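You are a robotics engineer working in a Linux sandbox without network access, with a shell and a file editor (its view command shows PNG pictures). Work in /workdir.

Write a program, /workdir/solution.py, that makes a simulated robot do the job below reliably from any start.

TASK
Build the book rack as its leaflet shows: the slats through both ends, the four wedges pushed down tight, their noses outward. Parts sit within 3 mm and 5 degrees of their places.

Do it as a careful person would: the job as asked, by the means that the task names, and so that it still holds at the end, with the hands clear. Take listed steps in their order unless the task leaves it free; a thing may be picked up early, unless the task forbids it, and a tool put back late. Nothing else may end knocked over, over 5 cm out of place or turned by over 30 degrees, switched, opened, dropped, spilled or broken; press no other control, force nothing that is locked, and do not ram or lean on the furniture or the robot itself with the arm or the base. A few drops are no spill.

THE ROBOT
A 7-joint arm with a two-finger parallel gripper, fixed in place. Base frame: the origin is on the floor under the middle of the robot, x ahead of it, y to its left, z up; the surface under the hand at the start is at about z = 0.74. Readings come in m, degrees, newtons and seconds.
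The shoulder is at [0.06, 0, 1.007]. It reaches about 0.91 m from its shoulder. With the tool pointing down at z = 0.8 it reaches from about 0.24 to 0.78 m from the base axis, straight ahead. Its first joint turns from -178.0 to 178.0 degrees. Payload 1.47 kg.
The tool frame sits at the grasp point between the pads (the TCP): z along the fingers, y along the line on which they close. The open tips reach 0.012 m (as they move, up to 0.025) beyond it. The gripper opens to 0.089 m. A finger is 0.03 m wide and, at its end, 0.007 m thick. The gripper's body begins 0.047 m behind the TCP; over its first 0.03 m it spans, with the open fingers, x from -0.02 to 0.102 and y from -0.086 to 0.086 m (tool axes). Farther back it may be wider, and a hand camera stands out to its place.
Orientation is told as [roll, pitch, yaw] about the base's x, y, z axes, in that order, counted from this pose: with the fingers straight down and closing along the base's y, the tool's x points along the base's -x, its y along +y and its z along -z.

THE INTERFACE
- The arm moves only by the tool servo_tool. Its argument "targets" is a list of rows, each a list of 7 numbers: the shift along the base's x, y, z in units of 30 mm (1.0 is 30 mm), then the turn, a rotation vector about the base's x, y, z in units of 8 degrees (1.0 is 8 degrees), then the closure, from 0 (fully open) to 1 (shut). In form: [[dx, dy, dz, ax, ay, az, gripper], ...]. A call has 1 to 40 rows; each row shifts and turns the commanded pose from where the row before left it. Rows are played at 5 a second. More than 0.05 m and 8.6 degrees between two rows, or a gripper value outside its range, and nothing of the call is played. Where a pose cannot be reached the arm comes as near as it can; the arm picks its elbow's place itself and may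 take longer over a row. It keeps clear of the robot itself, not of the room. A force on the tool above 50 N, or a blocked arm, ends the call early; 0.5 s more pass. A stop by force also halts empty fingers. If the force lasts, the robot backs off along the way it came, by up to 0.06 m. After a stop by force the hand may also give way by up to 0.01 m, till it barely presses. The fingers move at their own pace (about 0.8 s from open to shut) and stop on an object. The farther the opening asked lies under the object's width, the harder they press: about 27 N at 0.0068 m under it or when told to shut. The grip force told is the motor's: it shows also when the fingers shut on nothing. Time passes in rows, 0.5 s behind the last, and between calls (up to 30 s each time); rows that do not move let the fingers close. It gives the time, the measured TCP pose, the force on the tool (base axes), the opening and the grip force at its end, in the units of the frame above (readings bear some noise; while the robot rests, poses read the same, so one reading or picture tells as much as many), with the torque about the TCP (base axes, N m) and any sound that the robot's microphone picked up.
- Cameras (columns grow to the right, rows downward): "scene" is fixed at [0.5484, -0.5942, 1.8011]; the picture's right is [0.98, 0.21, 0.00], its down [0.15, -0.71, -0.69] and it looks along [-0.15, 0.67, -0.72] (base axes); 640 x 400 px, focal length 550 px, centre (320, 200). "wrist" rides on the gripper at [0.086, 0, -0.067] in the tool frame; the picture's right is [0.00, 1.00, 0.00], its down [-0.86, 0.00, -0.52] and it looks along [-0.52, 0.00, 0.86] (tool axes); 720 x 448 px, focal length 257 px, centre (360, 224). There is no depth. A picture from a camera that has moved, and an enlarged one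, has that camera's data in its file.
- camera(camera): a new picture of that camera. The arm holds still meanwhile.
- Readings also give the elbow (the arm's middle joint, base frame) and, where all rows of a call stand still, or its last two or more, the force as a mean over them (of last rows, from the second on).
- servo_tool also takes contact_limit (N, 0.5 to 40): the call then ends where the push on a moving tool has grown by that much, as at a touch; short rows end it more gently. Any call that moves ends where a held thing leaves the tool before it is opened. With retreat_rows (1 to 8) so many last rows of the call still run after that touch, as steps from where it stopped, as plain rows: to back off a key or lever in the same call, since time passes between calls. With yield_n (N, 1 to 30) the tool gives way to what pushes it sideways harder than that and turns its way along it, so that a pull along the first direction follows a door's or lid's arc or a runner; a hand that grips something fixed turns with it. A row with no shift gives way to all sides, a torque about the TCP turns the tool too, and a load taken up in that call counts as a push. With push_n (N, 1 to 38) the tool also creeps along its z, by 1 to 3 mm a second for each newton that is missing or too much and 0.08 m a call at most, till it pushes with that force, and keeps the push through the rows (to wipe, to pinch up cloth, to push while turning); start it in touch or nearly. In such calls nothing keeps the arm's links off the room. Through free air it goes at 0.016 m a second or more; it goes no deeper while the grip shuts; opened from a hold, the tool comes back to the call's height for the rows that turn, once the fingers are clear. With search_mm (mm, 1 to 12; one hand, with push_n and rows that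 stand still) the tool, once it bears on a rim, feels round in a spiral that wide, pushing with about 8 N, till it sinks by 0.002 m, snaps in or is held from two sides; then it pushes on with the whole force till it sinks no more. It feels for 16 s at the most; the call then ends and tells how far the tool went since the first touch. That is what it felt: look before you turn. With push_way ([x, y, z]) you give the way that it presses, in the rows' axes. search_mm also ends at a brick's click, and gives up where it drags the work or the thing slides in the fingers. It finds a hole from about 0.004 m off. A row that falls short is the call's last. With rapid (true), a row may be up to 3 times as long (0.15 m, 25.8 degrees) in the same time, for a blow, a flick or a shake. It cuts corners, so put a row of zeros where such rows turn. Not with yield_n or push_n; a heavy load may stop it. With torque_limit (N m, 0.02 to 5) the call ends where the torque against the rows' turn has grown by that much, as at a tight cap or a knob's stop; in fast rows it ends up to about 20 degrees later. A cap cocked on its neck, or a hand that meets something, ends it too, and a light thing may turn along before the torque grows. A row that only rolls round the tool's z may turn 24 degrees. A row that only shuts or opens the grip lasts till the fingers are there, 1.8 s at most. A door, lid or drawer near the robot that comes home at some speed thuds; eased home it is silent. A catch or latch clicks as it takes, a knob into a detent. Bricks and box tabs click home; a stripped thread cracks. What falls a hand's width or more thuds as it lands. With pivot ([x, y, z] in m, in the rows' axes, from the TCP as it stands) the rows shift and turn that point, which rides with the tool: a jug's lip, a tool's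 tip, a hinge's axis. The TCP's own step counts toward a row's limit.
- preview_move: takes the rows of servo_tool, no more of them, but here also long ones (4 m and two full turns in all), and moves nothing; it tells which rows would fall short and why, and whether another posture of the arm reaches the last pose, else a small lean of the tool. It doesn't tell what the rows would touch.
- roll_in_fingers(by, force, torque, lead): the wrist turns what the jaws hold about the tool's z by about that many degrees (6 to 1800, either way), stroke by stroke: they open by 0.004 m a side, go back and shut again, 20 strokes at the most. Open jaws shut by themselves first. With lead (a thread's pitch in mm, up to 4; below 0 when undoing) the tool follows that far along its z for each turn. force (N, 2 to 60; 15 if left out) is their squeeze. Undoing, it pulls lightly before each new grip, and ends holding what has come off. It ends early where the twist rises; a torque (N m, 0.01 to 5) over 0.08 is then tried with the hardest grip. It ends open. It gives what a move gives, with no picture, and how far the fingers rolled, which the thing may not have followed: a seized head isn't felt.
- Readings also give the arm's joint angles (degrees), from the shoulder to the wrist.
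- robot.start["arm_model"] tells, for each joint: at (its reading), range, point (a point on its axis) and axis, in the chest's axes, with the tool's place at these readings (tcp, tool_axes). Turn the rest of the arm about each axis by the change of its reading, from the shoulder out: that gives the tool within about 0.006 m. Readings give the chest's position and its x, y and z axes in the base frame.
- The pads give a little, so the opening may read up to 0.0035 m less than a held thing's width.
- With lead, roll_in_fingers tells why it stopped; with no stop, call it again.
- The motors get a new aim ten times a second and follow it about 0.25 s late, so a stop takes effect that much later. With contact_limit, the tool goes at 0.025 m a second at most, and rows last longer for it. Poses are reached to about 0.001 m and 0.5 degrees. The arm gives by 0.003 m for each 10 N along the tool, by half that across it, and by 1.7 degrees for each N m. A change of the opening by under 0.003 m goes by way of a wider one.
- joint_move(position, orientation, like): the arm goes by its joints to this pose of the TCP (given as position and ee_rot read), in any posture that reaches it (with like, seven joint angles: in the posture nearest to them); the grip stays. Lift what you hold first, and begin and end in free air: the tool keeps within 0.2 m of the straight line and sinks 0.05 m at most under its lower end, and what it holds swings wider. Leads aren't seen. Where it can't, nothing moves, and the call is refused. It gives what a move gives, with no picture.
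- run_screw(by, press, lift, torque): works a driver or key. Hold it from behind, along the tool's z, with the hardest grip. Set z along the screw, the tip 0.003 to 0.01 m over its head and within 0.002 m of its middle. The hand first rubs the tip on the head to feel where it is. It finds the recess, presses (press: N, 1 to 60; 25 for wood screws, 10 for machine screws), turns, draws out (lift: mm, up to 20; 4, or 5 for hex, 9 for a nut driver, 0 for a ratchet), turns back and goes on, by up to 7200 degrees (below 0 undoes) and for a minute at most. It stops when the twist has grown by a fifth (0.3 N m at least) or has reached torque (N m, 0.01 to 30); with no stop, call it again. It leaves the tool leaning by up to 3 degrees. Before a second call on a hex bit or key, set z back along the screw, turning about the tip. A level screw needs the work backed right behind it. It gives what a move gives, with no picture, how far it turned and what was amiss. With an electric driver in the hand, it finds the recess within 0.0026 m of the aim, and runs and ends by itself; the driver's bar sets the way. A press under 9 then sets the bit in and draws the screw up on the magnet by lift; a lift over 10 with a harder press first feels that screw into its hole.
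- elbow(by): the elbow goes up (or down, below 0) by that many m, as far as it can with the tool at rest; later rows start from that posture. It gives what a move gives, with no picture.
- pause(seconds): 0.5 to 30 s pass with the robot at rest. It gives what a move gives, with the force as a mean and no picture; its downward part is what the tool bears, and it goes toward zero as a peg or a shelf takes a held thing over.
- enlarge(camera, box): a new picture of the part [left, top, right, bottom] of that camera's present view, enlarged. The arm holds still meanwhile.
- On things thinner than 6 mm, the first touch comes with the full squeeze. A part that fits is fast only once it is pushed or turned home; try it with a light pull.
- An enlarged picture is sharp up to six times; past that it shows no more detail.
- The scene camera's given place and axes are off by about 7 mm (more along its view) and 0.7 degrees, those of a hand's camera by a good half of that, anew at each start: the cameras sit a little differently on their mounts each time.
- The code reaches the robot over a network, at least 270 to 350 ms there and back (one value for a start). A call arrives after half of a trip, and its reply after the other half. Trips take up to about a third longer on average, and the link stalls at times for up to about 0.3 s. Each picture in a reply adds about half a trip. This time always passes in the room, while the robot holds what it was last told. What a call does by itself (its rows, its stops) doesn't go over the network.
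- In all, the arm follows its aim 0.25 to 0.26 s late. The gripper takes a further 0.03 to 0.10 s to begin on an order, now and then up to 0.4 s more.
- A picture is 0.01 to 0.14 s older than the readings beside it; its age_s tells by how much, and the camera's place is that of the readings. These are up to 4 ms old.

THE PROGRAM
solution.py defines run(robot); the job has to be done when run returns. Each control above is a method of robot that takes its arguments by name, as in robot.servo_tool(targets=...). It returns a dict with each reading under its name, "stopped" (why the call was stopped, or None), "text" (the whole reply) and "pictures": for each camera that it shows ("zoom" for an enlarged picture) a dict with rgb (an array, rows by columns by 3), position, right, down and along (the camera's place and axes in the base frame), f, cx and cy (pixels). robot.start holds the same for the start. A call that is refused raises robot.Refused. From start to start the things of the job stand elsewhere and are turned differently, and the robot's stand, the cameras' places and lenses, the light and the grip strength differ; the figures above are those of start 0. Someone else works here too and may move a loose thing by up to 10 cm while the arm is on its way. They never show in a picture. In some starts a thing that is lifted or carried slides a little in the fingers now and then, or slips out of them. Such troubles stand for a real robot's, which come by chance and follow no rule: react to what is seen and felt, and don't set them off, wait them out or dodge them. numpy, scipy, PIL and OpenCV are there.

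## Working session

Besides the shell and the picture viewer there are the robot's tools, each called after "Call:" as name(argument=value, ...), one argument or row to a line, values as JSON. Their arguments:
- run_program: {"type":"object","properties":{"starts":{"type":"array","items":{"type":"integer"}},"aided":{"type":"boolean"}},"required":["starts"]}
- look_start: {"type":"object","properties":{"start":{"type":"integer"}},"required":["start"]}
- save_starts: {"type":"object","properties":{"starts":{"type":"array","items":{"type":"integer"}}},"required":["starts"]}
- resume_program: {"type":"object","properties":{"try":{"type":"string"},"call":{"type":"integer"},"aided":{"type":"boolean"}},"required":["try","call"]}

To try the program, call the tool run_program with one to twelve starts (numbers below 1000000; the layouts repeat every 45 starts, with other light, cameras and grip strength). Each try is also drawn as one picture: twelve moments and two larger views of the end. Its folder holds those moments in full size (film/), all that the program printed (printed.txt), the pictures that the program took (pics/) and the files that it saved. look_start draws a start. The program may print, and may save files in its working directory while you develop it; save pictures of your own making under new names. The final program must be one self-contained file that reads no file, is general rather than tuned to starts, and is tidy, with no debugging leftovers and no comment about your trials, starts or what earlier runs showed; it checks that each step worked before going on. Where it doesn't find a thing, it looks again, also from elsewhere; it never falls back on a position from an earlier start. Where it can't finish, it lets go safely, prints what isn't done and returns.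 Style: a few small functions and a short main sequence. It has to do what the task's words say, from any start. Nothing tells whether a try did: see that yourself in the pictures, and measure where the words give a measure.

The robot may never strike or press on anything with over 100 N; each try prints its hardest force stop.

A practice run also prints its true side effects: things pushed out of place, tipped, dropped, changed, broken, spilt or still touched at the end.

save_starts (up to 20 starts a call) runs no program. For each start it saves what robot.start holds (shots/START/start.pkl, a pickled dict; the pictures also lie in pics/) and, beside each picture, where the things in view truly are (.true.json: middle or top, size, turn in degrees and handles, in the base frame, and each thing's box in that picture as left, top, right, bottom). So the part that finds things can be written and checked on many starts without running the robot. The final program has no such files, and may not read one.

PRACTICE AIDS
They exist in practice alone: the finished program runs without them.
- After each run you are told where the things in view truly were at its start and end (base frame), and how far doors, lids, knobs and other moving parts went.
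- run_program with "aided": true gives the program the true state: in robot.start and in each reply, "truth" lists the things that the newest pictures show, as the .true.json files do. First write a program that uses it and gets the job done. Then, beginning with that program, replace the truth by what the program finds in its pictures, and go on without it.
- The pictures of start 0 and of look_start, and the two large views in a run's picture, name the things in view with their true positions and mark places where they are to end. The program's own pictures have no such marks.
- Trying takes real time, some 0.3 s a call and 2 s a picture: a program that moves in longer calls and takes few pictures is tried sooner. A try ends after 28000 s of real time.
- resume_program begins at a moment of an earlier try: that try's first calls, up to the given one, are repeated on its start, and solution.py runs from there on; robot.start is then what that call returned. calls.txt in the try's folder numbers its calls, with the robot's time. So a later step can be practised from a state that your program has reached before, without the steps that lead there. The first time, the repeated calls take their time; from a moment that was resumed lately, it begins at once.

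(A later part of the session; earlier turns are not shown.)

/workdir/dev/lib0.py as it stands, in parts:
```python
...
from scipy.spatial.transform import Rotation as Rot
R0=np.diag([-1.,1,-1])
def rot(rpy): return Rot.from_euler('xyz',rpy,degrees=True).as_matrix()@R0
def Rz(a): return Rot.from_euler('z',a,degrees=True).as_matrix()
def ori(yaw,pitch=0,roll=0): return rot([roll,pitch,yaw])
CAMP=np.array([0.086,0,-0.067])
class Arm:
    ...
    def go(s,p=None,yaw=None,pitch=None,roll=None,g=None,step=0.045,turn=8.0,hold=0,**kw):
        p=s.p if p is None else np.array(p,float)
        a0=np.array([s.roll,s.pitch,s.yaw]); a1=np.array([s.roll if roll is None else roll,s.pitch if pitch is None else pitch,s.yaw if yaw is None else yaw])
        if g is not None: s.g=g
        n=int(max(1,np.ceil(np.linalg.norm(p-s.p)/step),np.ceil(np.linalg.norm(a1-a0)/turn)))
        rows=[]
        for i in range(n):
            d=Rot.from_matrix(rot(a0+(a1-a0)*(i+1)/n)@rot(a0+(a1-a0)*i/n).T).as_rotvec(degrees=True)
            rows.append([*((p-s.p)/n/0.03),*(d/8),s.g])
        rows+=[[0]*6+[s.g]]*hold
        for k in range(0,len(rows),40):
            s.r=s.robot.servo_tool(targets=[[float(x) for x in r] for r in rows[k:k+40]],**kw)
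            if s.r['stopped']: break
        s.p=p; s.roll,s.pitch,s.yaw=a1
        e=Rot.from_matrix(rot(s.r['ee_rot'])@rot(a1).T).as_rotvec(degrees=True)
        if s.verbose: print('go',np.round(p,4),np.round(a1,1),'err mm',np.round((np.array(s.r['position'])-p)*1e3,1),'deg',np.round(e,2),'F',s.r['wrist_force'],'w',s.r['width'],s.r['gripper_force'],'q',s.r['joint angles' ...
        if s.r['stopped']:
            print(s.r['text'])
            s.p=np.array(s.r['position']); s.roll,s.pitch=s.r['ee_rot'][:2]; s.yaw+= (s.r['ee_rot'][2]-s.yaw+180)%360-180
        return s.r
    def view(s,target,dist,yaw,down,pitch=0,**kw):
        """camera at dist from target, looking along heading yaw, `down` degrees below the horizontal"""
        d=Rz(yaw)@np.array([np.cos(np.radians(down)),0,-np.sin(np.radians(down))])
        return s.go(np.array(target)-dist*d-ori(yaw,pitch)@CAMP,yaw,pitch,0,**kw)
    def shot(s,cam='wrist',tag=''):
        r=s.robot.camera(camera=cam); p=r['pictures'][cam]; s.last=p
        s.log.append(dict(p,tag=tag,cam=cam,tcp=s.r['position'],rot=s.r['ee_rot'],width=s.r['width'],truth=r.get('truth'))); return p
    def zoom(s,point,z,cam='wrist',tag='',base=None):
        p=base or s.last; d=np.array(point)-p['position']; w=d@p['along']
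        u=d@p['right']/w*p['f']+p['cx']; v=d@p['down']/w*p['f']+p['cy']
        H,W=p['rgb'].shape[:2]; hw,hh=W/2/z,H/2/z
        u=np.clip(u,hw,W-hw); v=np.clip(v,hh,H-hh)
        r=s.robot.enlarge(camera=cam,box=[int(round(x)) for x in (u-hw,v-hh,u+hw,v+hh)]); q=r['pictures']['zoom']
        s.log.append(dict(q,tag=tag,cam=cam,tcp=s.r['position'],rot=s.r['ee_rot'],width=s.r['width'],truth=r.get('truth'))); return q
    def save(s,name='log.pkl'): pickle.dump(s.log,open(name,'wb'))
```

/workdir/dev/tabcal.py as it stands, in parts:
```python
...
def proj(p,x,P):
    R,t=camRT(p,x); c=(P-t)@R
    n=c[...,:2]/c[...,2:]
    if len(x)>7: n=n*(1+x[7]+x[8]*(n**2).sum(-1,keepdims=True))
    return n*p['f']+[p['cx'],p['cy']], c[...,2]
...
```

View /tmp/m.png

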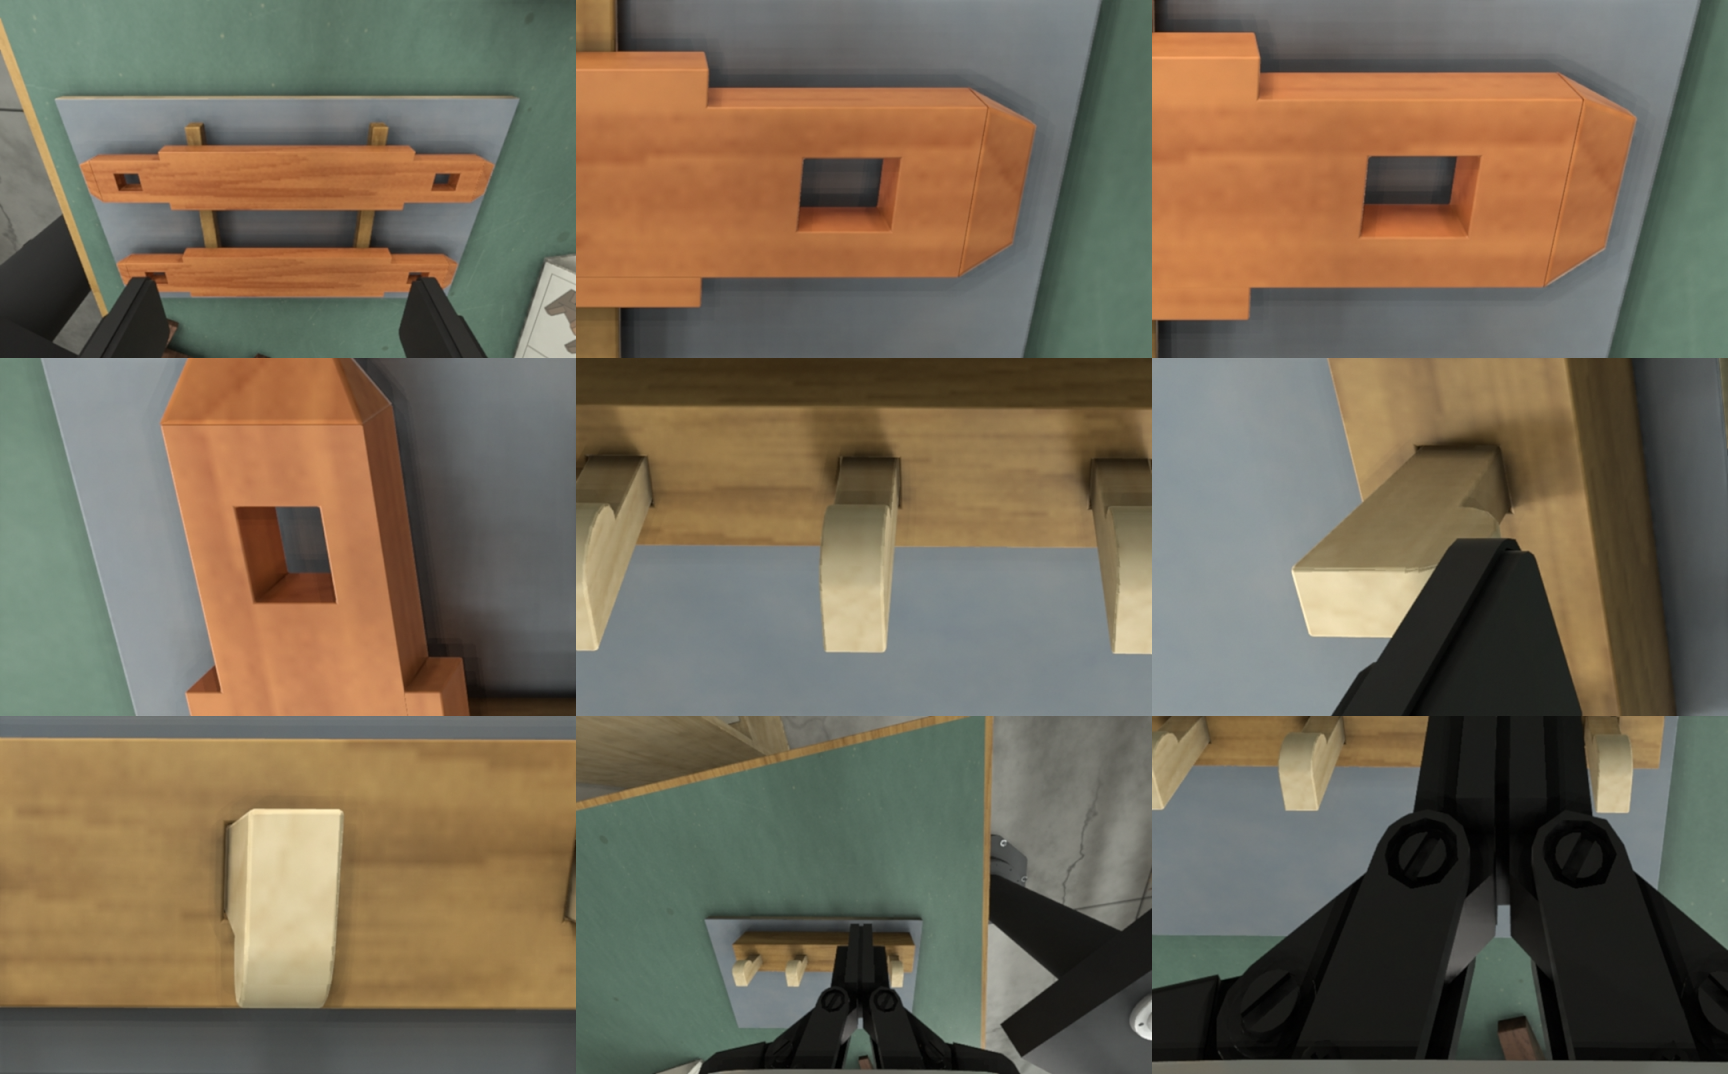

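```bash
cd /workdir; grep -v '^xxx' runs/006_start1/printed.txt | sed -n '1,14p' | cut -c1-200; cat > solution.py <<'EOF'
import sys,os
sys.path.insert(0,'/workdir/dev')
from lib0 import *
def run(robot):
    a=Arm(robot); a.verbose=False
    def e(): return np.round((np.array(a.r['position'])-a.p)*1e3,1).tolist()
    for tgt,yaw in [([0.39,0.45,0.92],-39),([0.33,0.40,0.9],-130)]:
        a.go(tgt,yaw); print('arr',e())
        for i in range(3): a.go(hold=2); print(' hold',e())
        a.r=robot.pause(seconds=3); print(' pause',e())
        for d in ([1,0,0],[0,0,1],[-1,0,0],[0,0,-1]):
            out=[]
            for i in range(4): a.go(a.p+np.array(d)*0.0005); out.append(e())
            print(' half mm',d,out)
        for d in ([1,-1,0],[-1,1,0]):
            out=[]
            for i in range(5): a.go(a.p+np.array(d)*0.008,step=0.003); out.append(e())
            print(' slide',d,out)
    a.go([0.7,0.6,0.9]); print(a.r['text'], a.r['stopped'])
    print(robot.preview_move(targets=[[5,5,0,0,0,0,0]]))
    print('x'*1500)
EOF
```

```text
go [0.2047 0.377  1.0262] [0. 0. 0.] err mm [ 0.   0.  -0.1] deg [0. 0. 0.] F [-0.2, 0.3, 0.3] w 0.0889 0.0 q [68.8, -14.4, 0.2, 122.2, 0.0, 72.2, -111.0] None []
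go [0.0651 0.66   0.95  ] [  0.   0. -42.] err mm [ 0.9 -0.9  0.5] deg [ 0.01 -0.14 -0.2 ] F [-0.1, 0.5, 0.7] w 0.0889 0.1 q [85.8, 41.2, 6.4, 61.0, -4.5, 78.0, -46.2] None []
go [0.0651 0.66   0.8873] [  0.   0. -42.] err mm [-0.3 -0.3  0.4] deg [ 0.07 -0.07  0.  ] F [-0.3, 0.4, 0.6] w 0.0889 0.1 q [85.2, 42.6, 6.9, 69.1, -5.1, 68.5, -45.9] None []
go [0.0651 0.66   0.95  ] [  0.   0. -42.] err mm [-1.3 -0.6  0.5] deg [ 0.07 -0.07  0.  ] F [0.8, 0.4, 0.0] w 0.0889 0.1 q [85.3, 41.2, 7.6, 61.1, -5.2, 77.9, -45.9] None []
go [0.1655 0.7109 0.95  ] [  0.   0. -42.] err mm [-34.3 -17.5  -0.8] deg [ 0.07 -0.07  0.  ] F [0.6, -0.1, 0.2] w 0.0889 0.0 q [82.9, 61.9, 5.4, 24.9, -4.9, 93.2, -52.8] None []
go [0.1655 0.7109 0.8702] [  0.   0. -42.] err mm [-35.6 -18.9  -0.8] deg [ 0.07 -0.07  0.  ] F [-0.8, 0.5, 0.1] w 0.0889 0.0 q [82.7, 54.3, 3.3, 51.8, -2.8, 73.9, -52.7] None []
go [0.1655 0.7109 0.95  ] [  0.   0. -42.] err mm [-35.4 -19.   -0.1] deg [ 0.22 -0.06 -0.  ] F [-0.1, -0.2, -0.5] w 0.0889 0.0 q [83.2, 58.1, 3.7, 31.7, -3.2, 90.0, -52.9] None []
go [0.0977 0.772  0.95  ] [  0. -10. -42.] err mm [ 30.8 -79.3  -0.7] deg [6.56 7.14 0.01] F [0.6, -0.8, -0.4] w 0.0889 0.2 q [83.9, 63.8, 2.7, 21.3, -2.8, 95.1, -53.0] None []
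go [0.0977 0.772  0.8441] [  0. -10. -42.] err mm [ 30.4 -79.2  -0.6] deg [ 6.42  7.13 -0.  ] F [0.0, -0.2, -0.4] w 0.0889 0.0 q [83.4, 55.8, 2.2, 53.1, -2.2, 71.3, -52.6] None []
go [0.0977 0.772  0.95  ] [  0. -10. -42.] err mm [ 29.9 -78.8  -0.1] deg [6.71 7.15 0.02] F [-0.3, 0.8, -0.3] w 0.0889 0.0 q [83.9, 61.8, 2.8, 24.7, -2.7, 93.4, -52.9] None []
go [0.1498 0.7563 0.95  ] [   0.    0. -132.] err mm [ 29.6 -78.8  -0.2] deg [ 7.22 -6.77 -0.02] F [-0.6, -0.2, 0.0] w 0.0889 0.2 q [90.4, 40.1, -14.0, 66.2, 3.8, 66.2, 31.1] None []
go [0.1498 0.7563 0.8362] [   0.    0. -132.] err mm [ 30.7 -79.2  -0.1] deg [ 7.28 -6.7  -0.11] F [-0.7, 1.2, -0.9] w 0.0889 0.0 q [91.3, 45.6, -14.3, 76.1, 5.8, 51.1, 30.7] None []
go [0.1498 0.7563 0.95  ] [   0.    0. -132.] err mm [ 30.  -79.6  -0.9] deg [ 7.14 -6.71 -0.12] F [-0.4, -0.3, -0.9] w 0.0889 0.0 q [90.5, 40.0, -14.1, 66.5, 4.0, 66.1, 31.0] None []
go [0.5594 0.1675 0.95  ] [   0.    0. -236.] err mm [ 29.6 -78.6  -1.1] deg [-7.82 -5.04 -0.02] F [0.2, 0.3, 1.4] w 0.0889 0.1 q [60.2, 17.2, -52.4, 107.4, 5.9, 58.3, 62.6] None []
```

Call:
run_program(
  starts=[11],
)

```text
start 11: the program ran to its end; ended at 92 s after 64 calls; force stops 0; side effects: none; picture: runs/007_start11/film.png
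truly, at the start (base frame, m): rack end middle [0.357, 0.375, 0.802], turned -159.0 degrees; rack end middle [0.435, 0.126, 0.811], turned 24.0 degrees; slat middle [0.068, 0.64, 0.767], turned 51.0 degrees; slat middle [0.134, 0.587, 0.767], turned 51.0 degrees; wedge middle [0.524, 0.064, 0.782], turned -47.0 degrees; wedge middle [0.564, 0.102, 0.782], turned -47.0 degrees; wedge middle [0.605, 0.139, 0.782], turned -47.0 degrees; wedge middle [0.645, 0.177, 0.782], turned -47.0 degrees; slat board middle [0.101, 0.614, 0.75], turned -39.0 degrees; duster middle [-0.115, 0.732, 0.758], its own corners [[-0.116, 0.819, 0.741], [-0.004, 0.764, 0.753], [-0.161, 0.6, 0.741], [-0.22, 0.778, 0.741]], 34% lying open
truly, at the end (base frame, m): rack end middle [0.357, 0.375, 0.802], turned -159.0 degrees; rack end middle [0.435, 0.126, 0.811], turned 24.0 degrees; slat middle [0.068, 0.64, 0.767], turned 51.0 degrees; slat middle [0.134, 0.587, 0.767], turned 51.0 degrees; wedge middle [0.524, 0.064, 0.782], turned -47.0 degrees; wedge middle [0.564, 0.102, 0.782], turned -47.0 degrees; wedge middle [0.605, 0.139, 0.782], turned -47.0 degrees; wedge middle [0.645, 0.177, 0.782], turned -47.0 degrees; book rack leaflet middle [0.51, 0.638, 0.873], turned -40.0 degrees; wedge board middle [0.551, 0.182, 0.759], turned -47.0 degrees
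 -0.9, -1.1]]
 slide [-1, 1, 0] [[0.4, -0.7, -0.6], [-0.5, -0.9, -0.8], [0.2, -0.5, -0.7], [-0.1, -0.5, 0.0], [0.5, -0.7, -0.5]]
time_s: 91.3
position: [0.5471, 0.5165, 0.8993]
ee_rot: [-0.1, 0.1, -129.9]
wrist_force: [-0.6, 0.3, 0.6]
ft_torque: [-0.04, 0.0, 0.01]
width: 0.0886
gripper_force: 0.1
joint angles: [50.1, 69.0, -18.9, 21.0, 17.7, 91.0, -6.7]
elbow: [0.2606, 0.2113, 1.0673]
out of reach, approached as far as the arm can: row 6 (row 6: the arm is stretched; short by 0.009 m and 0.0 degrees)
joints allow a turn about the tool's z of: [180.0, -170.0]
chest position: [0.0, -0.0001, 1.0069]
chest axes: [[1.0, 0.0, 0.0], [0.0, 1.0, 0.0], [0.0, 0.0, 1.0]] None
{'stopped': None, 'text': 'would fall short: row 1 (row 1: the arm is stretched; short by 0.211 m and 0.0 degrees; no clear posture reaches the last pose from here)', 'would fall short': 'row 1 (row 1: the arm is stretched; short by 0.211 m and 0.0 degrees; no clear posture reaches the last pose from here)', 'pictures': {}}
xxxxxxxxxxxxxxxxxxxxxxxxxxxxxxxxxxxxxxxxxxxxxxxxxxxxxxxxxxxxxxxxxxxxxxxxxxxxxxxxxxxxxxxxxxxxxxxxxxxxxxxxxxxxxxxxxxxxxxxxxxxxxxxxxxxxxxxxxxxxxxxxxxxxxxxxxxxxxxxxxxxxxxxxxxxxxxxxxxxxxxxxxxxxxxxxxxxxxxxxxxxxxxxxxxxxxxxxxxxxxxxxxxxxxxxxxxxxxxxxxxxxxxxxxxxxxxxxxxxxxxxxxxxxxxxxxxxxxxxxxxxxxxxxxxxxxxxxxxxxxxxxxxxxxxxxxxxxxxxxxxxxxxxxxxxxxxxxxxxxxxxxxxxxxxxxxxxxxxxxxxxxxxxxxxxxxxxxxxxxxxxxxxxxxxxxxxxxxxxxxxxxxxxxxxxxxxxxxxxxxxxxxxxxxxxxxxxxxxxxxxxxxxxxxxxxxxxxxxxxxxxxxxxxxxxxxxxxxxxxxxxxxxxxxxxxxxxxxxxxxxxxxxxxxxxxxxxxxxxxxxxxxxxxxxxxxxxxxxxxxxxxxxxxxxxxxxxxxxxxxxxxxxxxxxxxxxxxxxxxxxxxxxxxxxxxxxxxxxxxxxxxxxxxxxxxxxxxxxxxxxxxxxxxxxxxxxxxxxxxxxxxxxxxxxxxxxxxxxxxxxxxxxxxxxxxxxxxxxxxxxxxxxxxxxxxxxxxxxxxxxxxxxxxxxxxxxxxxxxxxxxxxxxxxxxxxxxxxxxxxxxxxxxxxxxxxxxxxxxxxxxxxxxxxxxxxxxxxxxxxxxxxxxxxxxxxxxxxxxxxxxxxxxxxxxxxxxxxxxxxxxxxxxxxxxxxxxxxxxxxxxxxxxxxxxxxxxxxxxxxxxxxxxxxxxxxxxxxxxxxxxxxxxxxxxxxxxxxxxxxxxxxxxxxxxxxxxxxxxxxxxxxxxxxxxxxxxxxxxxxxxxxxxxxxxxxxxxxxxxxxxxxxxxxxxxxxxxxxxxxxxxxxxxxxxxxxxxxxxxxxxxxxxxxxxxxxxxxxxxxxxxxxxxxxxxxxxxxxxxxxxxxxxxxxxxxxxxxxxxxxxxxxxxxxxxxxxxxxxxxxxxxxxxxxxxxxxxxxxxxxxxxxxxxxxxxxxxxxxxxxxxxxxxxxxxxxxxxxxxxxxxxxxxxxxxxxxxxxxxxxxxxxxxxxxxxxxxxxxxxxxxxxxxxxxxxxxxxxxxxxxxxxxxxxxxxxxxxxxxxxxxxxxxxxxxxxxxxxxxxxxxxxxxxxxxxxxxxxxxxxxxxxxxxxxxxxxxxxxxxxxxxxxxxxxxxxxxxxxxxxxxxxxxxxxxxxxxxxxxxxxxxxxxxxxxxxxxxxxxxxxxxxxxxxxxxxxxxxxxxxxxxxxxxxxxxxxxxxxxxxxxxxxxxxxxxxxxxxxxx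xxxxxxxxxxxxxxxxxxxxxxxxxxxxxxxxxxxxxxxxxxxxxxxxxxxxxxxxxxxxxxxxxxxxxxxxxxxxxxxxxxxxxxxxxxxxxxxxxxx
```

```bash
cd /workdir; grep -v '^xxx' $(ls -d runs/* | tail -1)/printed.txt | cut -c1-600
```

```text
arr [0.2, -1.2, -0.6]
 hold [-0.8, -1.6, -0.3]
 hold [-0.8, -1.6, -0.3]
 hold [-0.8, -1.6, -0.3]
 pause [-0.8, -1.6, -0.3]
 half mm [1, 0, 0] [[-1.3, -1.6, -0.3], [-0.9, -1.0, -0.5], [-0.5, -0.9, -0.2], [-0.9, -0.7, -1.3]]
 half mm [0, 0, 1] [[0.0, -0.2, -1.0], [-0.1, -0.2, -1.6], [-0.1, 0.0, -0.8], [-0.1, 0.0, -1.4]]
 half mm [-1, 0, 0] [[-0.8, -0.3, -1.4], [0.0, -0.4, -1.3], [0.5, -0.4, -1.3], [-0.7, 0.1, 0.0]]
 half mm [0, 0, -1] [[0.1, -1.0, -1.0], [0.0, -0.9, -0.3], [-0.5, 0.1, -0.9], [-0.7, -0.1, -1.5]]
 slide [1, -1, 0] [[0.1, -0.1, -0.9], [0.1, -0.9, -0.5], [0.7, -0.8, -0.7], [0.5, -0.8, -1.1], [0.2, -1.3, -0.8]]
 slide [-1, 1, 0] [[1.0, 0.3, 0.8], [0.5, -0.6, -0.8], [-0.3, -0.1, -0.5], [-0.8, -0.9, -0.2], [-0.9, -0.8, 0.7]]
arr [1.0, -1.1, -0.5]
 hold [1.3, -1.0, -0.2]
 hold [1.3, -1.0, -0.2]
 hold [1.3, -1.0, -0.2]
 pause [1.3, -1.0, -0.2]
 half mm [1, 0, 0] [[0.8, -1.0, -0.2], [0.8, -2.2, 0.0], [0.1, -2.1, 0.0], [0.6, -1.7, -0.3]]
 half mm [0, 0, 1] [[0.5, -1.6, -0.7], [0.5, -1.5, -0.1], [0.5, -1.5, -0.7], [0.5, -1.6, 0.0]]
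 half mm [-1, 0, 0] [[1.0, -1.6, -0.1], [0.1, -1.1, -0.4], [0.0, -0.2, -0.4], [-0.4, -0.8, -0.3]]
 half mm [0, 0, -1] [[-0.5, -0.8, -1.1], [-0.4, -0.8, -0.5], [0.7, -0.3, -1.1], [0.5, -0.5, -0.8]]
 slide [1, -1, 0] [[1.1, -0.8, -1.9], [0.3, -0.4, -0.6], [0.4, -0.5, -0.2], [0.1, -0.1, -0.1], [1.1, -0.9, -1.1]]
 slide [-1, 1, 0] [[0.4, -0.7, -0.6], [-0.5, -0.9, -0.8], [0.2, -0.5, -0.7], [-0.1, -0.5, 0.0], [0.5, -0.7, -0.5]]
time_s: 91.3
position: [0.5471, 0.5165, 0.8993]
ee_rot: [-0.1, 0.1, -129.9]
wrist_force: [-0.6, 0.3, 0.6]
ft_torque: [-0.04, 0.0, 0.01]
width: 0.0886
gripper_force: 0.1
joint angles: [50.1, 69.0, -18.9, 21.0, 17.7, 91.0, -6.7]
elbow: [0.2606, 0.2113, 1.0673]
out of reach, approached as far as the arm can: row 6 (row 6: the arm is stretched; short by 0.009 m and 0.0 degrees)
joints allow a turn about the tool's z of: [180.0, -170.0]
chest position: [0.0, -0.0001, 1.0069]
chest axes: [[1.0, 0.0, 0.0], [0.0, 1.0, 0.0], [0.0, 0.0, 1.0]] None
{'stopped': None, 'text': 'would fall short: row 1 (row 1: the arm is stretched; short by 0.211 m and 0.0 degrees; no clear posture reaches the last pose from here)', 'would fall short': 'row 1 (row 1: the arm is stretched; short by 0.211 m and 0.0 degrees; no clear posture reaches the last pose from here)', 'pictures': {}}
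```

```bash
cd /workdir; python3 - <<'EOF'
s=open('dev/lib0.py').read()
s=s.replace("if s.r['stopped']: break","if s.r['stopped'] or 'out of reach' in s.r['text']: s.r['stopped']=s.r['stopped'] or 'short'; break")
s=s.replace("R0=np.diag","_f=open('log.txt','w')\nimport builtins\ndef print(*a): builtins.print(*a,file=_f,flush=True)\nR0=np.diag")
s=s.replace("    def view(s","""    def settle(s,p,tol=0.0004,n=4):
        for i in range(n):
            e=np.array(p)-s.r['position']
            if np.abs(e).max()<tol: break
            s.go(s.p+e*0.8)
    def view(s""")
open('dev/lib0.py','w').write(s)
EOF
cat > solution.py <<'EOF'
import sys,os
sys.path.insert(0,'/workdir/dev')
from lib0 import *
def run(robot):
    a=Arm(robot)
    def visit(c,dist,yaw,down,pitch,zooms,tag):
        a.go([a.p[0],a.p[1],max(a.p[2],0.93)])
        d=Rz(yaw)@np.array([np.cos(np.radians(down)),0,-np.sin(np.radians(down))])
        t=np.array(c)-dist*d-ori(yaw,pitch)@CAMP
        a.go([t[0],t[1],max(t[2],0.93)],yaw,pitch)
        a.go(t,hold=2)
        a.shot(tag=tag)
        for z in zooms: a.zoom(c,z,tag=tag)
    w=np.array([0.553,0.177,0.80])
    visit(w,0.17,-236,60,0,[5],'wedge')
    visit(w,0.19,-146,62,0,[5],'wedge')
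    a.go([0.553,0.177,0.9],-236,0,g=0.6)
    a.go([0.553,0.177,0.817],hold=2); a.shot(tag='pre')
    a.go(g=1.0,hold=4); a.shot(tag='held')
    a.go([0.553,0.177,0.9],step=0.01); a.shot(tag='held'); a.zoom(a.p-[0,0,0.03],3,tag='held')
    a.go([0.36,0.29,0.9]); 
    a.go([0.36,0.29,0.83],yaw=-146,roll=50)
    a.go([0.36,0.29,0.77],contact_limit=3)
    a.go(g=0.6,hold=3)
    a.go(a.p+[0,0,0.15]); a.go(roll=0,g=0)
    visit([0.36,0.29,0.745],0.2,-146,70,0,[3],'flat')
    w=[np.array(t['centre']) for t in a.log[-1]['truth'] if t['name']=='wedge']
    print(a.log[-1]['truth'])
    w=min(w,key=lambda c:c[2])
    visit(w,0.16,-146,80,0,[4],'flat')
    visit(w,0.16,-56,80,0,[4],'flat')
    s=np.array([0.127,0.604,0.773]); e=Rz(48)[:,0]
    visit(s-e*0.105,0.17,-42,75,0,[4.5],'slat')
    visit(s-e*0.105,0.17,-222,75,0,[4.5],'slat')
    visit(s-e*0.105,0.22,-42,35,-15,[5],'slat')
    a.save()
EOF
```

```text
(no output)
```

Call:
run_program(
  starts=[1],
  aided=true,
)

```text
start 1: the program ran to its end; ended at 91 s after 54 calls; force stops 0; side effects: none; picture: runs/008_start1/film.png
truly, at the start (base frame, m): rack end middle [0.177, 0.428, 0.802], turned -74.0 degrees; rack end middle [0.4, 0.445, 0.802], turned -39.0 degrees; slat middle [0.064, 0.661, 0.767], turned 48.0 degrees; slat middle [0.127, 0.604, 0.767], turned 48.0 degrees; wedge middle [0.508, 0.146, 0.782], turned -56.0 degrees; wedge middle [0.553, 0.177, 0.782], turned -56.0 degrees; wedge middle [0.599, 0.207, 0.782], turned -56.0 degrees; wedge middle [0.645, 0.238, 0.782], turned -56.0 degrees; slat board middle [0.096, 0.633, 0.75], turned -42.0 degrees
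truly, at the end (base frame, m): rack end middle [0.177, 0.428, 0.802], turned -74.0 degrees; rack end middle [0.4, 0.445, 0.802], turned -39.0 degrees; slat middle [0.064, 0.661, 0.767], turned 48.0 degrees; slat middle [0.127, 0.604, 0.767], turned 48.0 degrees; wedge middle [0.509, 0.147, 0.782], turned -56.0 degrees; wedge middle [0.439, 0.265, 0.761], turned -47.0 degrees; wedge middle [0.601, 0.209, 0.782], turned -56.0 degrees; wedge middle [0.646, 0.239, 0.782], turned -56.0 degrees; slat board middle [0.096, 0.633, 0.75], turned -42.0 degrees; duster middle [-0.115, 0.802, 0.758], its own corners [[-0.116, 0.89, 0.741], [-0.004, 0.835, 0.753], [-0.161, 0.67, 0.741], [-0.22, 0.849, 0.741]], 34% lying open; orange t-shirt middle [0.046, 0.932, 0.783], its own corners (two of the hem, then the upper outer ends) [[0.118, 0.872, 0.744], [0.027, 0.927, 0.742], [0.193, 0.966, 0.752], [0.044, 0.839, 0.741]], the middle of its top edge [-0.009, 1.033, 0.744], 12% lying open
```

```bash
cd /workdir; D=$(ls -d runs/* | tail -1); grep -v "^go.*None" $D/log.txt | cut -c1-900; sed -n 8,11p $D/log.txt | cut -c1-150; python3 - <<EOF
import pickle,cv2,numpy as np
L=pickle.load(open('$D/log.pkl','rb'))
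print([(i,p['tag'],round(p['f']),p['width']) for i,p in enumerate(L)])
ims=[cv2.resize(L[i]['rgb'][...,::-1],None,fx=0.7,fy=0.7,interpolation=cv2.INTER_AREA) for i in [3,4,5,6,7,9,11,13,19]]
cv2.imwrite('/tmp/m.png',np.vstack([np.hstack(ims[i*3:i*3+3]) for i in range(3)]))
EOF
```

```text
go [0.36 0.29 0.9 ] [   0.    0. -236.] err mm [ 0.3  1.1 -0.3] deg [ 0.03  0.14 -0.3 ] F [0.0, -0.4, -0.1] w 0.0 22.9 q [49.3, -4.7, -5.2, 133.9, -0.4, 50.8, 100.7] stopped in row 5: the held thing left the tool; the commanded pose is now the measured one []
time_s: 32.1
position: [0.3603, 0.2911, 0.8997]
ee_rot: [0.1, -0.1, 123.7]
wrist_force: [0.0, -0.4, -0.1]
ft_torque: [0.01, 0.02, 0.01]
width: 0.0
gripper_force: 22.9
joint angles: [49.3, -4.7, -5.2, 133.9, -0.4, 50.8, 100.7]
elbow: [0.084, 0.0173, 1.303]
joints allow a turn about the tool's z of: [70.0, -270.0]
chest position: [0.0001, -0.0, 1.0071]
chest axes: [[1.0, 0.0, 0.0], [0.0, 1.0, 0.0], [0.0, 0.0, 1.0]]
stopped in row 5: the held thing left the tool; the commanded pose is now the measured one
go [0.36 0.29 0.83] [ 5.00e+01 -1.00e-01 -1.46e+02] err mm [ 0.3  0.9 69.6] deg [ 54.11 -10.67 -84.11] F [0.5, -0.1, 0.6] w 0.0 22.3 q [49.2, -4.7, -5.1, 134.0, -0.3, 50.8, 100.7] stopped in row 1: the held thing left the tool; the commanded pose is now the measured one []
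time_s: 33.2
position: [0.3603, 0.2909, 0.8996]
ee_rot: [0.1, -0.1, 123.7]
wrist_force: [0.5, -0.1, 0.6]
ft_torque: [0.01, -0.03, -0.01]
width: 0.0
gripper_force: 22.3
joint angles: [49.2, -4.7, -5.1, 134.0, -0.3, 50.8, 100.7]
elbow: [0.084, 0.0173, 1.303]
joints allow a turn about the tool's z of: [70.0, -270.0]
chest position: [0.0001, -0.0, 1.0071]
chest axes: [[1.0, 0.0, 0.0001], [0.0, 1.0, 0.0], [-0.0001, 0.0, 1.0]]
stopped in row 1: the held thing left the tool; the commanded pose is now the measured one
[{'name': 'rack end', 'centre': [0.177, 0.428, 0.802], 'size': [0.09, 0.135, 0.124], 'yaw': -74.0, 'tilt': 0, 'foot_top_z': [0.74, 0.864]}, {'name': 'rack end', 'centre': [0.4, 0.445, 0.802], 'size': [0.09, 0.135, 0.124], 'yaw': -39.0, 'tilt': 0, 'foot_top_z': [0.74, 0.864]}, {'name': 'slat', 'centre': [0.064, 0.661, 0.767], 'size': [0.27, 0.042, 0.012], 'yaw': 48.0, 'tilt': 0, 'foot_top_z': [0.761, 0.773]}, {'name': 'slat', 'centre': [0.127, 0.604, 0.767], 'size': [0.27, 0.042, 0.012], 'yaw': 48.0, 'tilt': 0, 'foot_top_z': [0.761, 0.773]}, {'name': 'wedge', 'centre': [0.509, 0.147, 0.782], 'size': [0.025, 0.012, 0.064], 'yaw': -56.0, 'tilt': 1, 'foot_top_z': [0.75, 0.814]}, {'name': 'wedge', 'centre': [0.439, 0.265, 0.761], 'size': [0.025, 0.012, 0.064], 'yaw': -47.0, 'tilt': 90, 'foot_top_z': [0.749, 0.774]}, {'name': 'wedge', 'centre': [0.601, 0.209, 0.782], 'size': [0.025, 0.012, 0.0
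go [0.553 0.177 0.817] [   0.    0. -236.] err mm [ 1.1  1.7 -1. ] deg [ 0.19 -0.11  0.2 ] F [0.4, -0.2, 0.3] w 0.0354 0.1 q [34.9, 22.7, -16.0, 114.8
go [0.553 0.177 0.817] [   0.    0. -236.] err mm [ 0.7  1.5 -1. ] deg [ 0.22  0.03 -0.3 ] F [-1.7, -1.3, -0.1] w 0.0119 28.4 q [35.0, 22.7, -16.1, 11
go [0.553 0.177 0.9  ] [   0.    0. -236.] err mm [0.8 2.6 0.2] deg [ 0.03  0.14 -0.3 ] F [-0.4, 0.0, -0.2] w 0.0119 27.8 q [35.9, 15.1, -17.2, 110.1,
go [0.36 0.29 0.9 ] [   0.    0. -236.] err mm [ 0.3  1.1 -0.3] deg [ 0.03  0.14 -0.3 ] F [0.0, -0.4, -0.1] w 0.0 22.9 q [49.3, -4.7, -5.2, 133.9, -0.
[(0, 'wedge', 257, 0.0889), (1, 'wedge', 1287, 0.0889), (2, 'wedge', 257, 0.0889), (3, 'wedge', 1281, 0.0889), (4, 'pre', 257, 0.0354), (5, 'held', 257, 0.0119), (6, 'held', 257, 0.0119), (7, 'held', 772, 0.0119), (8, 'flat', 257, 0.0888), (9, 'flat', 769, 0.0888), (10, 'flat', 257, 0.0888), (11, 'flat', 1030, 0.0888), (12, 'flat', 257, 0.0888), (13, 'flat', 1030, 0.0888), (14, 'slat', 257, 0.0888), (15, 'slat', 1158, 0.0888), (16, 'slat', 257, 0.0888), (17, 'slat', 1153, 0.0888), (18, 'slat', 257, 0.0888), (19, 'slat', 1281, 0.0888)]
```

View /tmp/m.png

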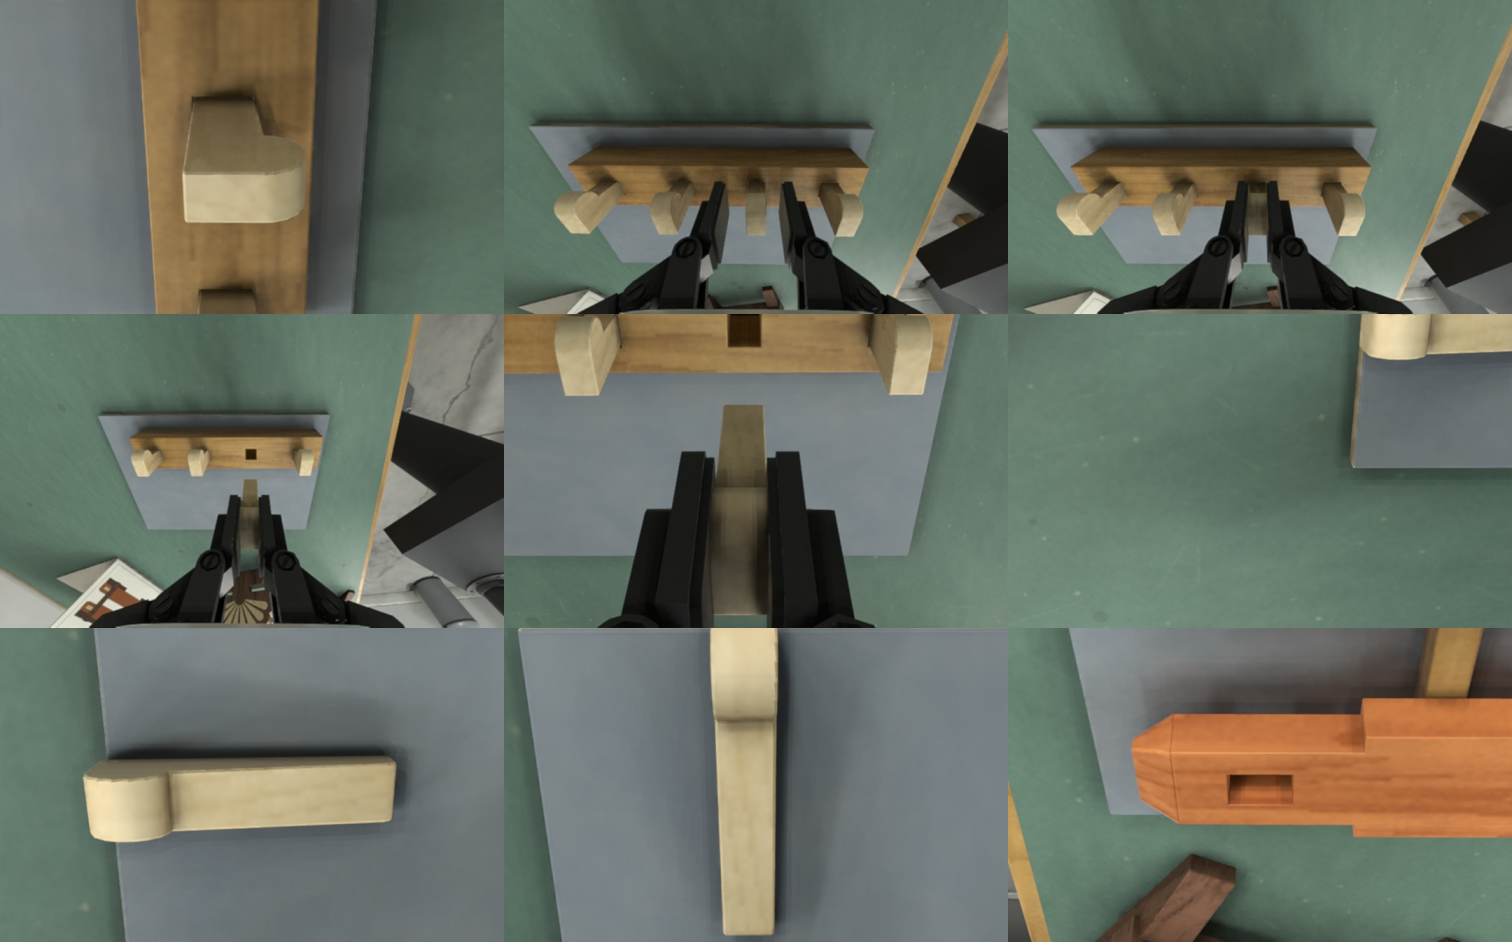

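```bash
cd /workdir; cat > dev/meas.py <<'EOF'
import sys; sys.path.insert(0,'/workdir/dev')
from tabcal import *
X1=np.array([0.00268,-0.001137,-0.001985,0.001594,-0.007636,0.002557,0.0014])
def plane(p,o,e1,e2,r1,r2,res,x=X1):
    a=np.arange(r1[0],r1[1],res)+res/2; b=np.arange(r2[1],r2[0],-res)-res/2
    A,B=np.meshgrid(a,b); P=o+A[...,None]*e1+B[...,None]*e2
    uv=(proj(p,x,P)[0]-0.5).astype('f4')
    return cv2.remap(p['rgb'],uv[...,0],uv[...,1],cv2.INTER_CUBIC),A,B
def grid(im,r1,r2,res,step=0.01):
    im=np.ascontiguousarray(im[...,::-1]); o=im.copy()
    for a in np.arange(np.ceil(r1[0]/step)*step,r1[1],step):
        u=int(round((a-r1[0])/res)); cv2.line(o,(u,0),(u,len(im)),(255,255,0),1); cv2.putText(im,'%d'%round(a*1e3),(u+2,12),0,0.4,(255,255,255),1)
    for b in np.arange(np.ceil(r2[0]/step)*step,r2[1],step):
        v=int(round((r2[1]-b)/res)); cv2.line(o,(0,v),(im.shape[1],v),(255,255,0),1); cv2.putText(im,'%d'%round(b*1e3),(2,v-2),0,0.4,(255,255,255),1)
    return cv2.addWeighted(im,0.7,o,0.3,0)
def Rz(a): return Rot.from_euler('z',a,degrees=True).as_matrix()
EOF
cat > /tmp/a.py <<'EOF'
import sys; sys.path.insert(0,'/workdir/dev')
from meas import *
from scipy import ndimage as ni
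L=pickle.load(open('runs/005_start1/log.pkl','rb'))
V=[L[i] for i in (1,3,5,9,11,13,15)]
q=np.array([0.4,0.445,-39,0.009,0,0]); 
def pose(q): return np.array([q[0],q[1],0.74]),Rz(q[2])@Rot.from_rotvec([q[4],q[5],0]).as_matrix()
for it in range(3):
    o,R=pose(q); obs=[]
    for p in V:
        s=np.sign((p['position']-o)@R[:,0])
        im,A,B=plane(p,o+s*q[3]*R[:,0],R[:,1],R[:,2],(-0.065,0.065),(0.05,0.118),2e-4)
        g=im[...,1].astype('f4'); m=(g>0.85*im[...,0])&(g<1.05*im[...,0])
        t=0.5*(np.median(g[m])+np.median(g[g<0.85*im[...,0]]))
        lab,n=ni.label((g>t)&(g<1.1*im[...,0])&(g>0.75*im[...,0])); c=[]
        for k in range(1,n+1):
            mm=lab==k
            if 200<mm.sum()*0.04<400: c.append([A[mm].mean(),B[mm].mean()])
        c=np.array(sorted(c))
        if len(c)==8: obs.append((p,s,proj(p,X1,o+s*q[3]*R[:,0]+c[:,:1]*R[:,1]+c[:,1:]*R[:,2])[0],c))
    def res(z):
        o,R=pose(z[:6]); c=z[6:].reshape(4,2); c=np.r_[c,c[::-1]*[-1,1]]
        return np.concatenate([(proj(p,X1,o+s*z[3]*R[:,0]+c[:,:1]*R[:,1]+c[:,1:]*R[:,2])[0]-uv).ravel() for p,s,uv,_ in obs])
    s=least_squares(res,np.r_[q,obs[0][3][:4].ravel()],x_scale='jac'); q=s.x[:6]
    print(len(obs),q.round(5),s.x[6:].round(5),s.fun.std())
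print([ (s.fun.reshape(-1,8,2)[i].mean(0).round(2)) for i in range(len(obs))])
o,R=pose(q); r1,r2,res=(-0.072,0.072),(-0.005,0.128),1.6e-4
ims=[]
for p in (L[1],L[11]):
    s=np.sign((p['position']-o)@R[:,0])
    im=plane(p,o+s*0.009*R[:,0],R[:,1],R[:,2],r1,r2,res)[0]
    ims.append(grid((255*(im/255)**0.7).astype('u1'),r1,r2,res))
cv2.imwrite('/tmp/m.png',np.hstack(ims))
EOF
python3 /tmp/a.py
```

```text
6 [ 4.002100e-01  4.448500e-01 -3.940389e+01  9.200000e-03 -8.400000e-04
 -1.110000e-03] [-0.03568  0.07448 -0.02909  0.08588 -0.019    0.0944  -0.00662  0.09898] 0.4503138567920924
6 [ 4.002300e-01  4.448200e-01 -3.943263e+01  9.190000e-03 -9.000000e-04
 -1.510000e-03] [-0.03568  0.07446 -0.02909  0.08587 -0.019    0.0944  -0.00662  0.09897] 0.46544911845945863
6 [ 4.002500e-01  4.448100e-01 -3.943394e+01  9.190000e-03 -8.900000e-04
 -1.690000e-03] [-0.03568  0.07447 -0.02909  0.08587 -0.019    0.09439 -0.00662  0.09897] 0.46287574431552625
[array([-0.24, -0.12]), array([0.05, 0.18]), array([-0.3 ,  0.21]), array([ 0.85, -0.57]), array([-0.46,  0.24]), array([-0.65,  0.21])]
```

View /tmp/m.png

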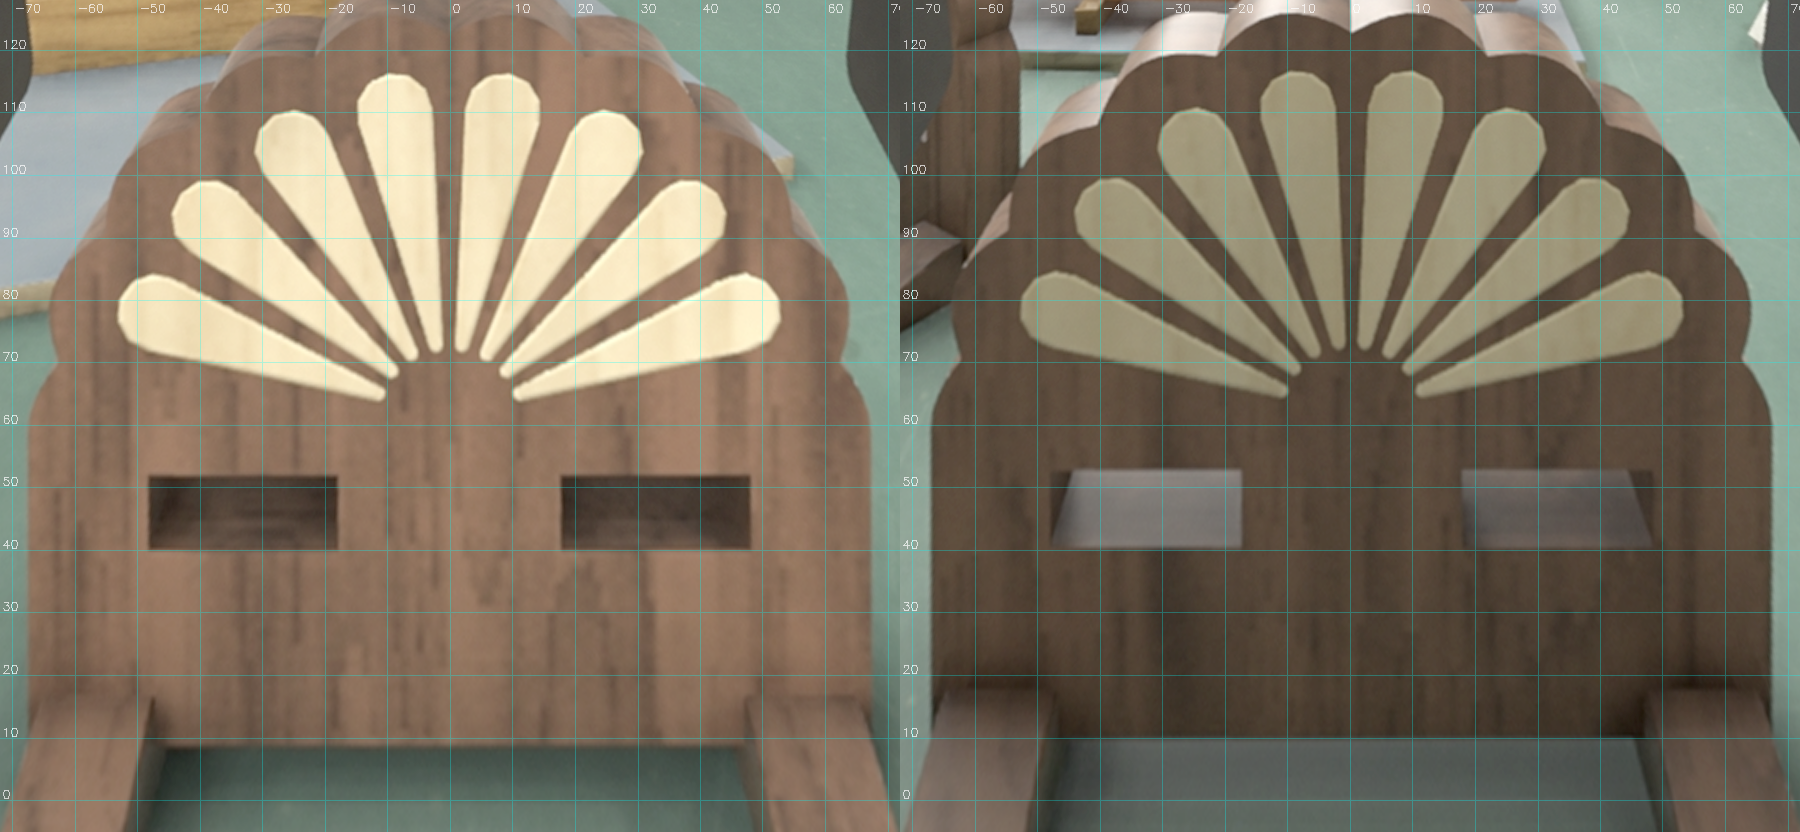

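```bash
cd /workdir; cat > /tmp/a.py <<'EOF'
import sys; sys.path.insert(0,'/workdir/dev')
from meas import *
L=pickle.load(open('runs/008_start1/log.pkl','rb')); E=pickle.load(open('runs/005_start1/log.pkl','rb'))
dz=0.0010
def pan(p,o,e1,e2,r1,r2,res):
    im=plane(p,o,e1,e2,r1,r2,res)[0]; im=grid(im,r1,r2,res,0.005 if res<1.3e-4 else 0.01)
    out=np.zeros((420,760,3),'u1'); h,w=min(420,len(im)),min(760,im.shape[1]); out[:h,:w]=im[:h,:w]; return out
R=Rz(48); o=np.array([0.127,0.604,0.773+dz]); ims=[]
ims.append(pan(L[15],o,-R[:,0],-R[:,1],(0.07,0.14),(-0.021,0.021),1e-4))
ims.append(pan(L[17],o,-R[:,0],-R[:,1],(0.07,0.14),(-0.021,0.021),1e-4))
R=Rz(-56); o=np.array([0.553,0.177,0.75+dz]); s=np.sign((L[3]['position']-o)@R[:,1])
ims.append(pan(L[3],o+s*0.006*R[:,1],R[:,2],R[:,0],(0.0,0.07),(-0.021,0.021),1e-4))
R=Rz(-39.43); o=np.array([0.40025,0.44481,0.74+dz]); p=E[5]; s=np.sign((p['position']-o)@R[:,1])
ims.append(pan(E[9],o+np.sign((E[9]['position']-o)@R[:,1])*-0.048*R[:,1],R[:,0],R[:,2],(-0.055,0.055),(-0.01,0.05),1.5e-4))
cv2.imwrite('/tmp/m.png',np.vstack([np.hstack(ims[:2]),np.hstack(ims[2:])]))
print([t for t in L[11]['truth'] if t['name']=='wedge'])
EOF
python3 /tmp/a.py
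```

```text
[{'name': 'wedge', 'centre': [0.509, 0.147, 0.782], 'size': [0.025, 0.012, 0.064], 'yaw': -56.0, 'tilt': 1, 'foot_top_z': [0.75, 0.814]}, {'name': 'wedge', 'centre': [0.439, 0.265, 0.761], 'size': [0.025, 0.012, 0.064], 'yaw': -47.0, 'tilt': 90, 'foot_top_z': [0.749, 0.774]}, {'name': 'wedge', 'centre': [0.601, 0.209, 0.782], 'size': [0.025, 0.012, 0.064], 'yaw': -56.0, 'tilt': 1, 'foot_top_z': [0.75, 0.814]}, {'name': 'wedge', 'centre': [0.646, 0.239, 0.782], 'size': [0.025, 0.012, 0.064], 'yaw': -56.0, 'tilt': 1, 'foot_top_z': [0.75, 0.814]}]
```

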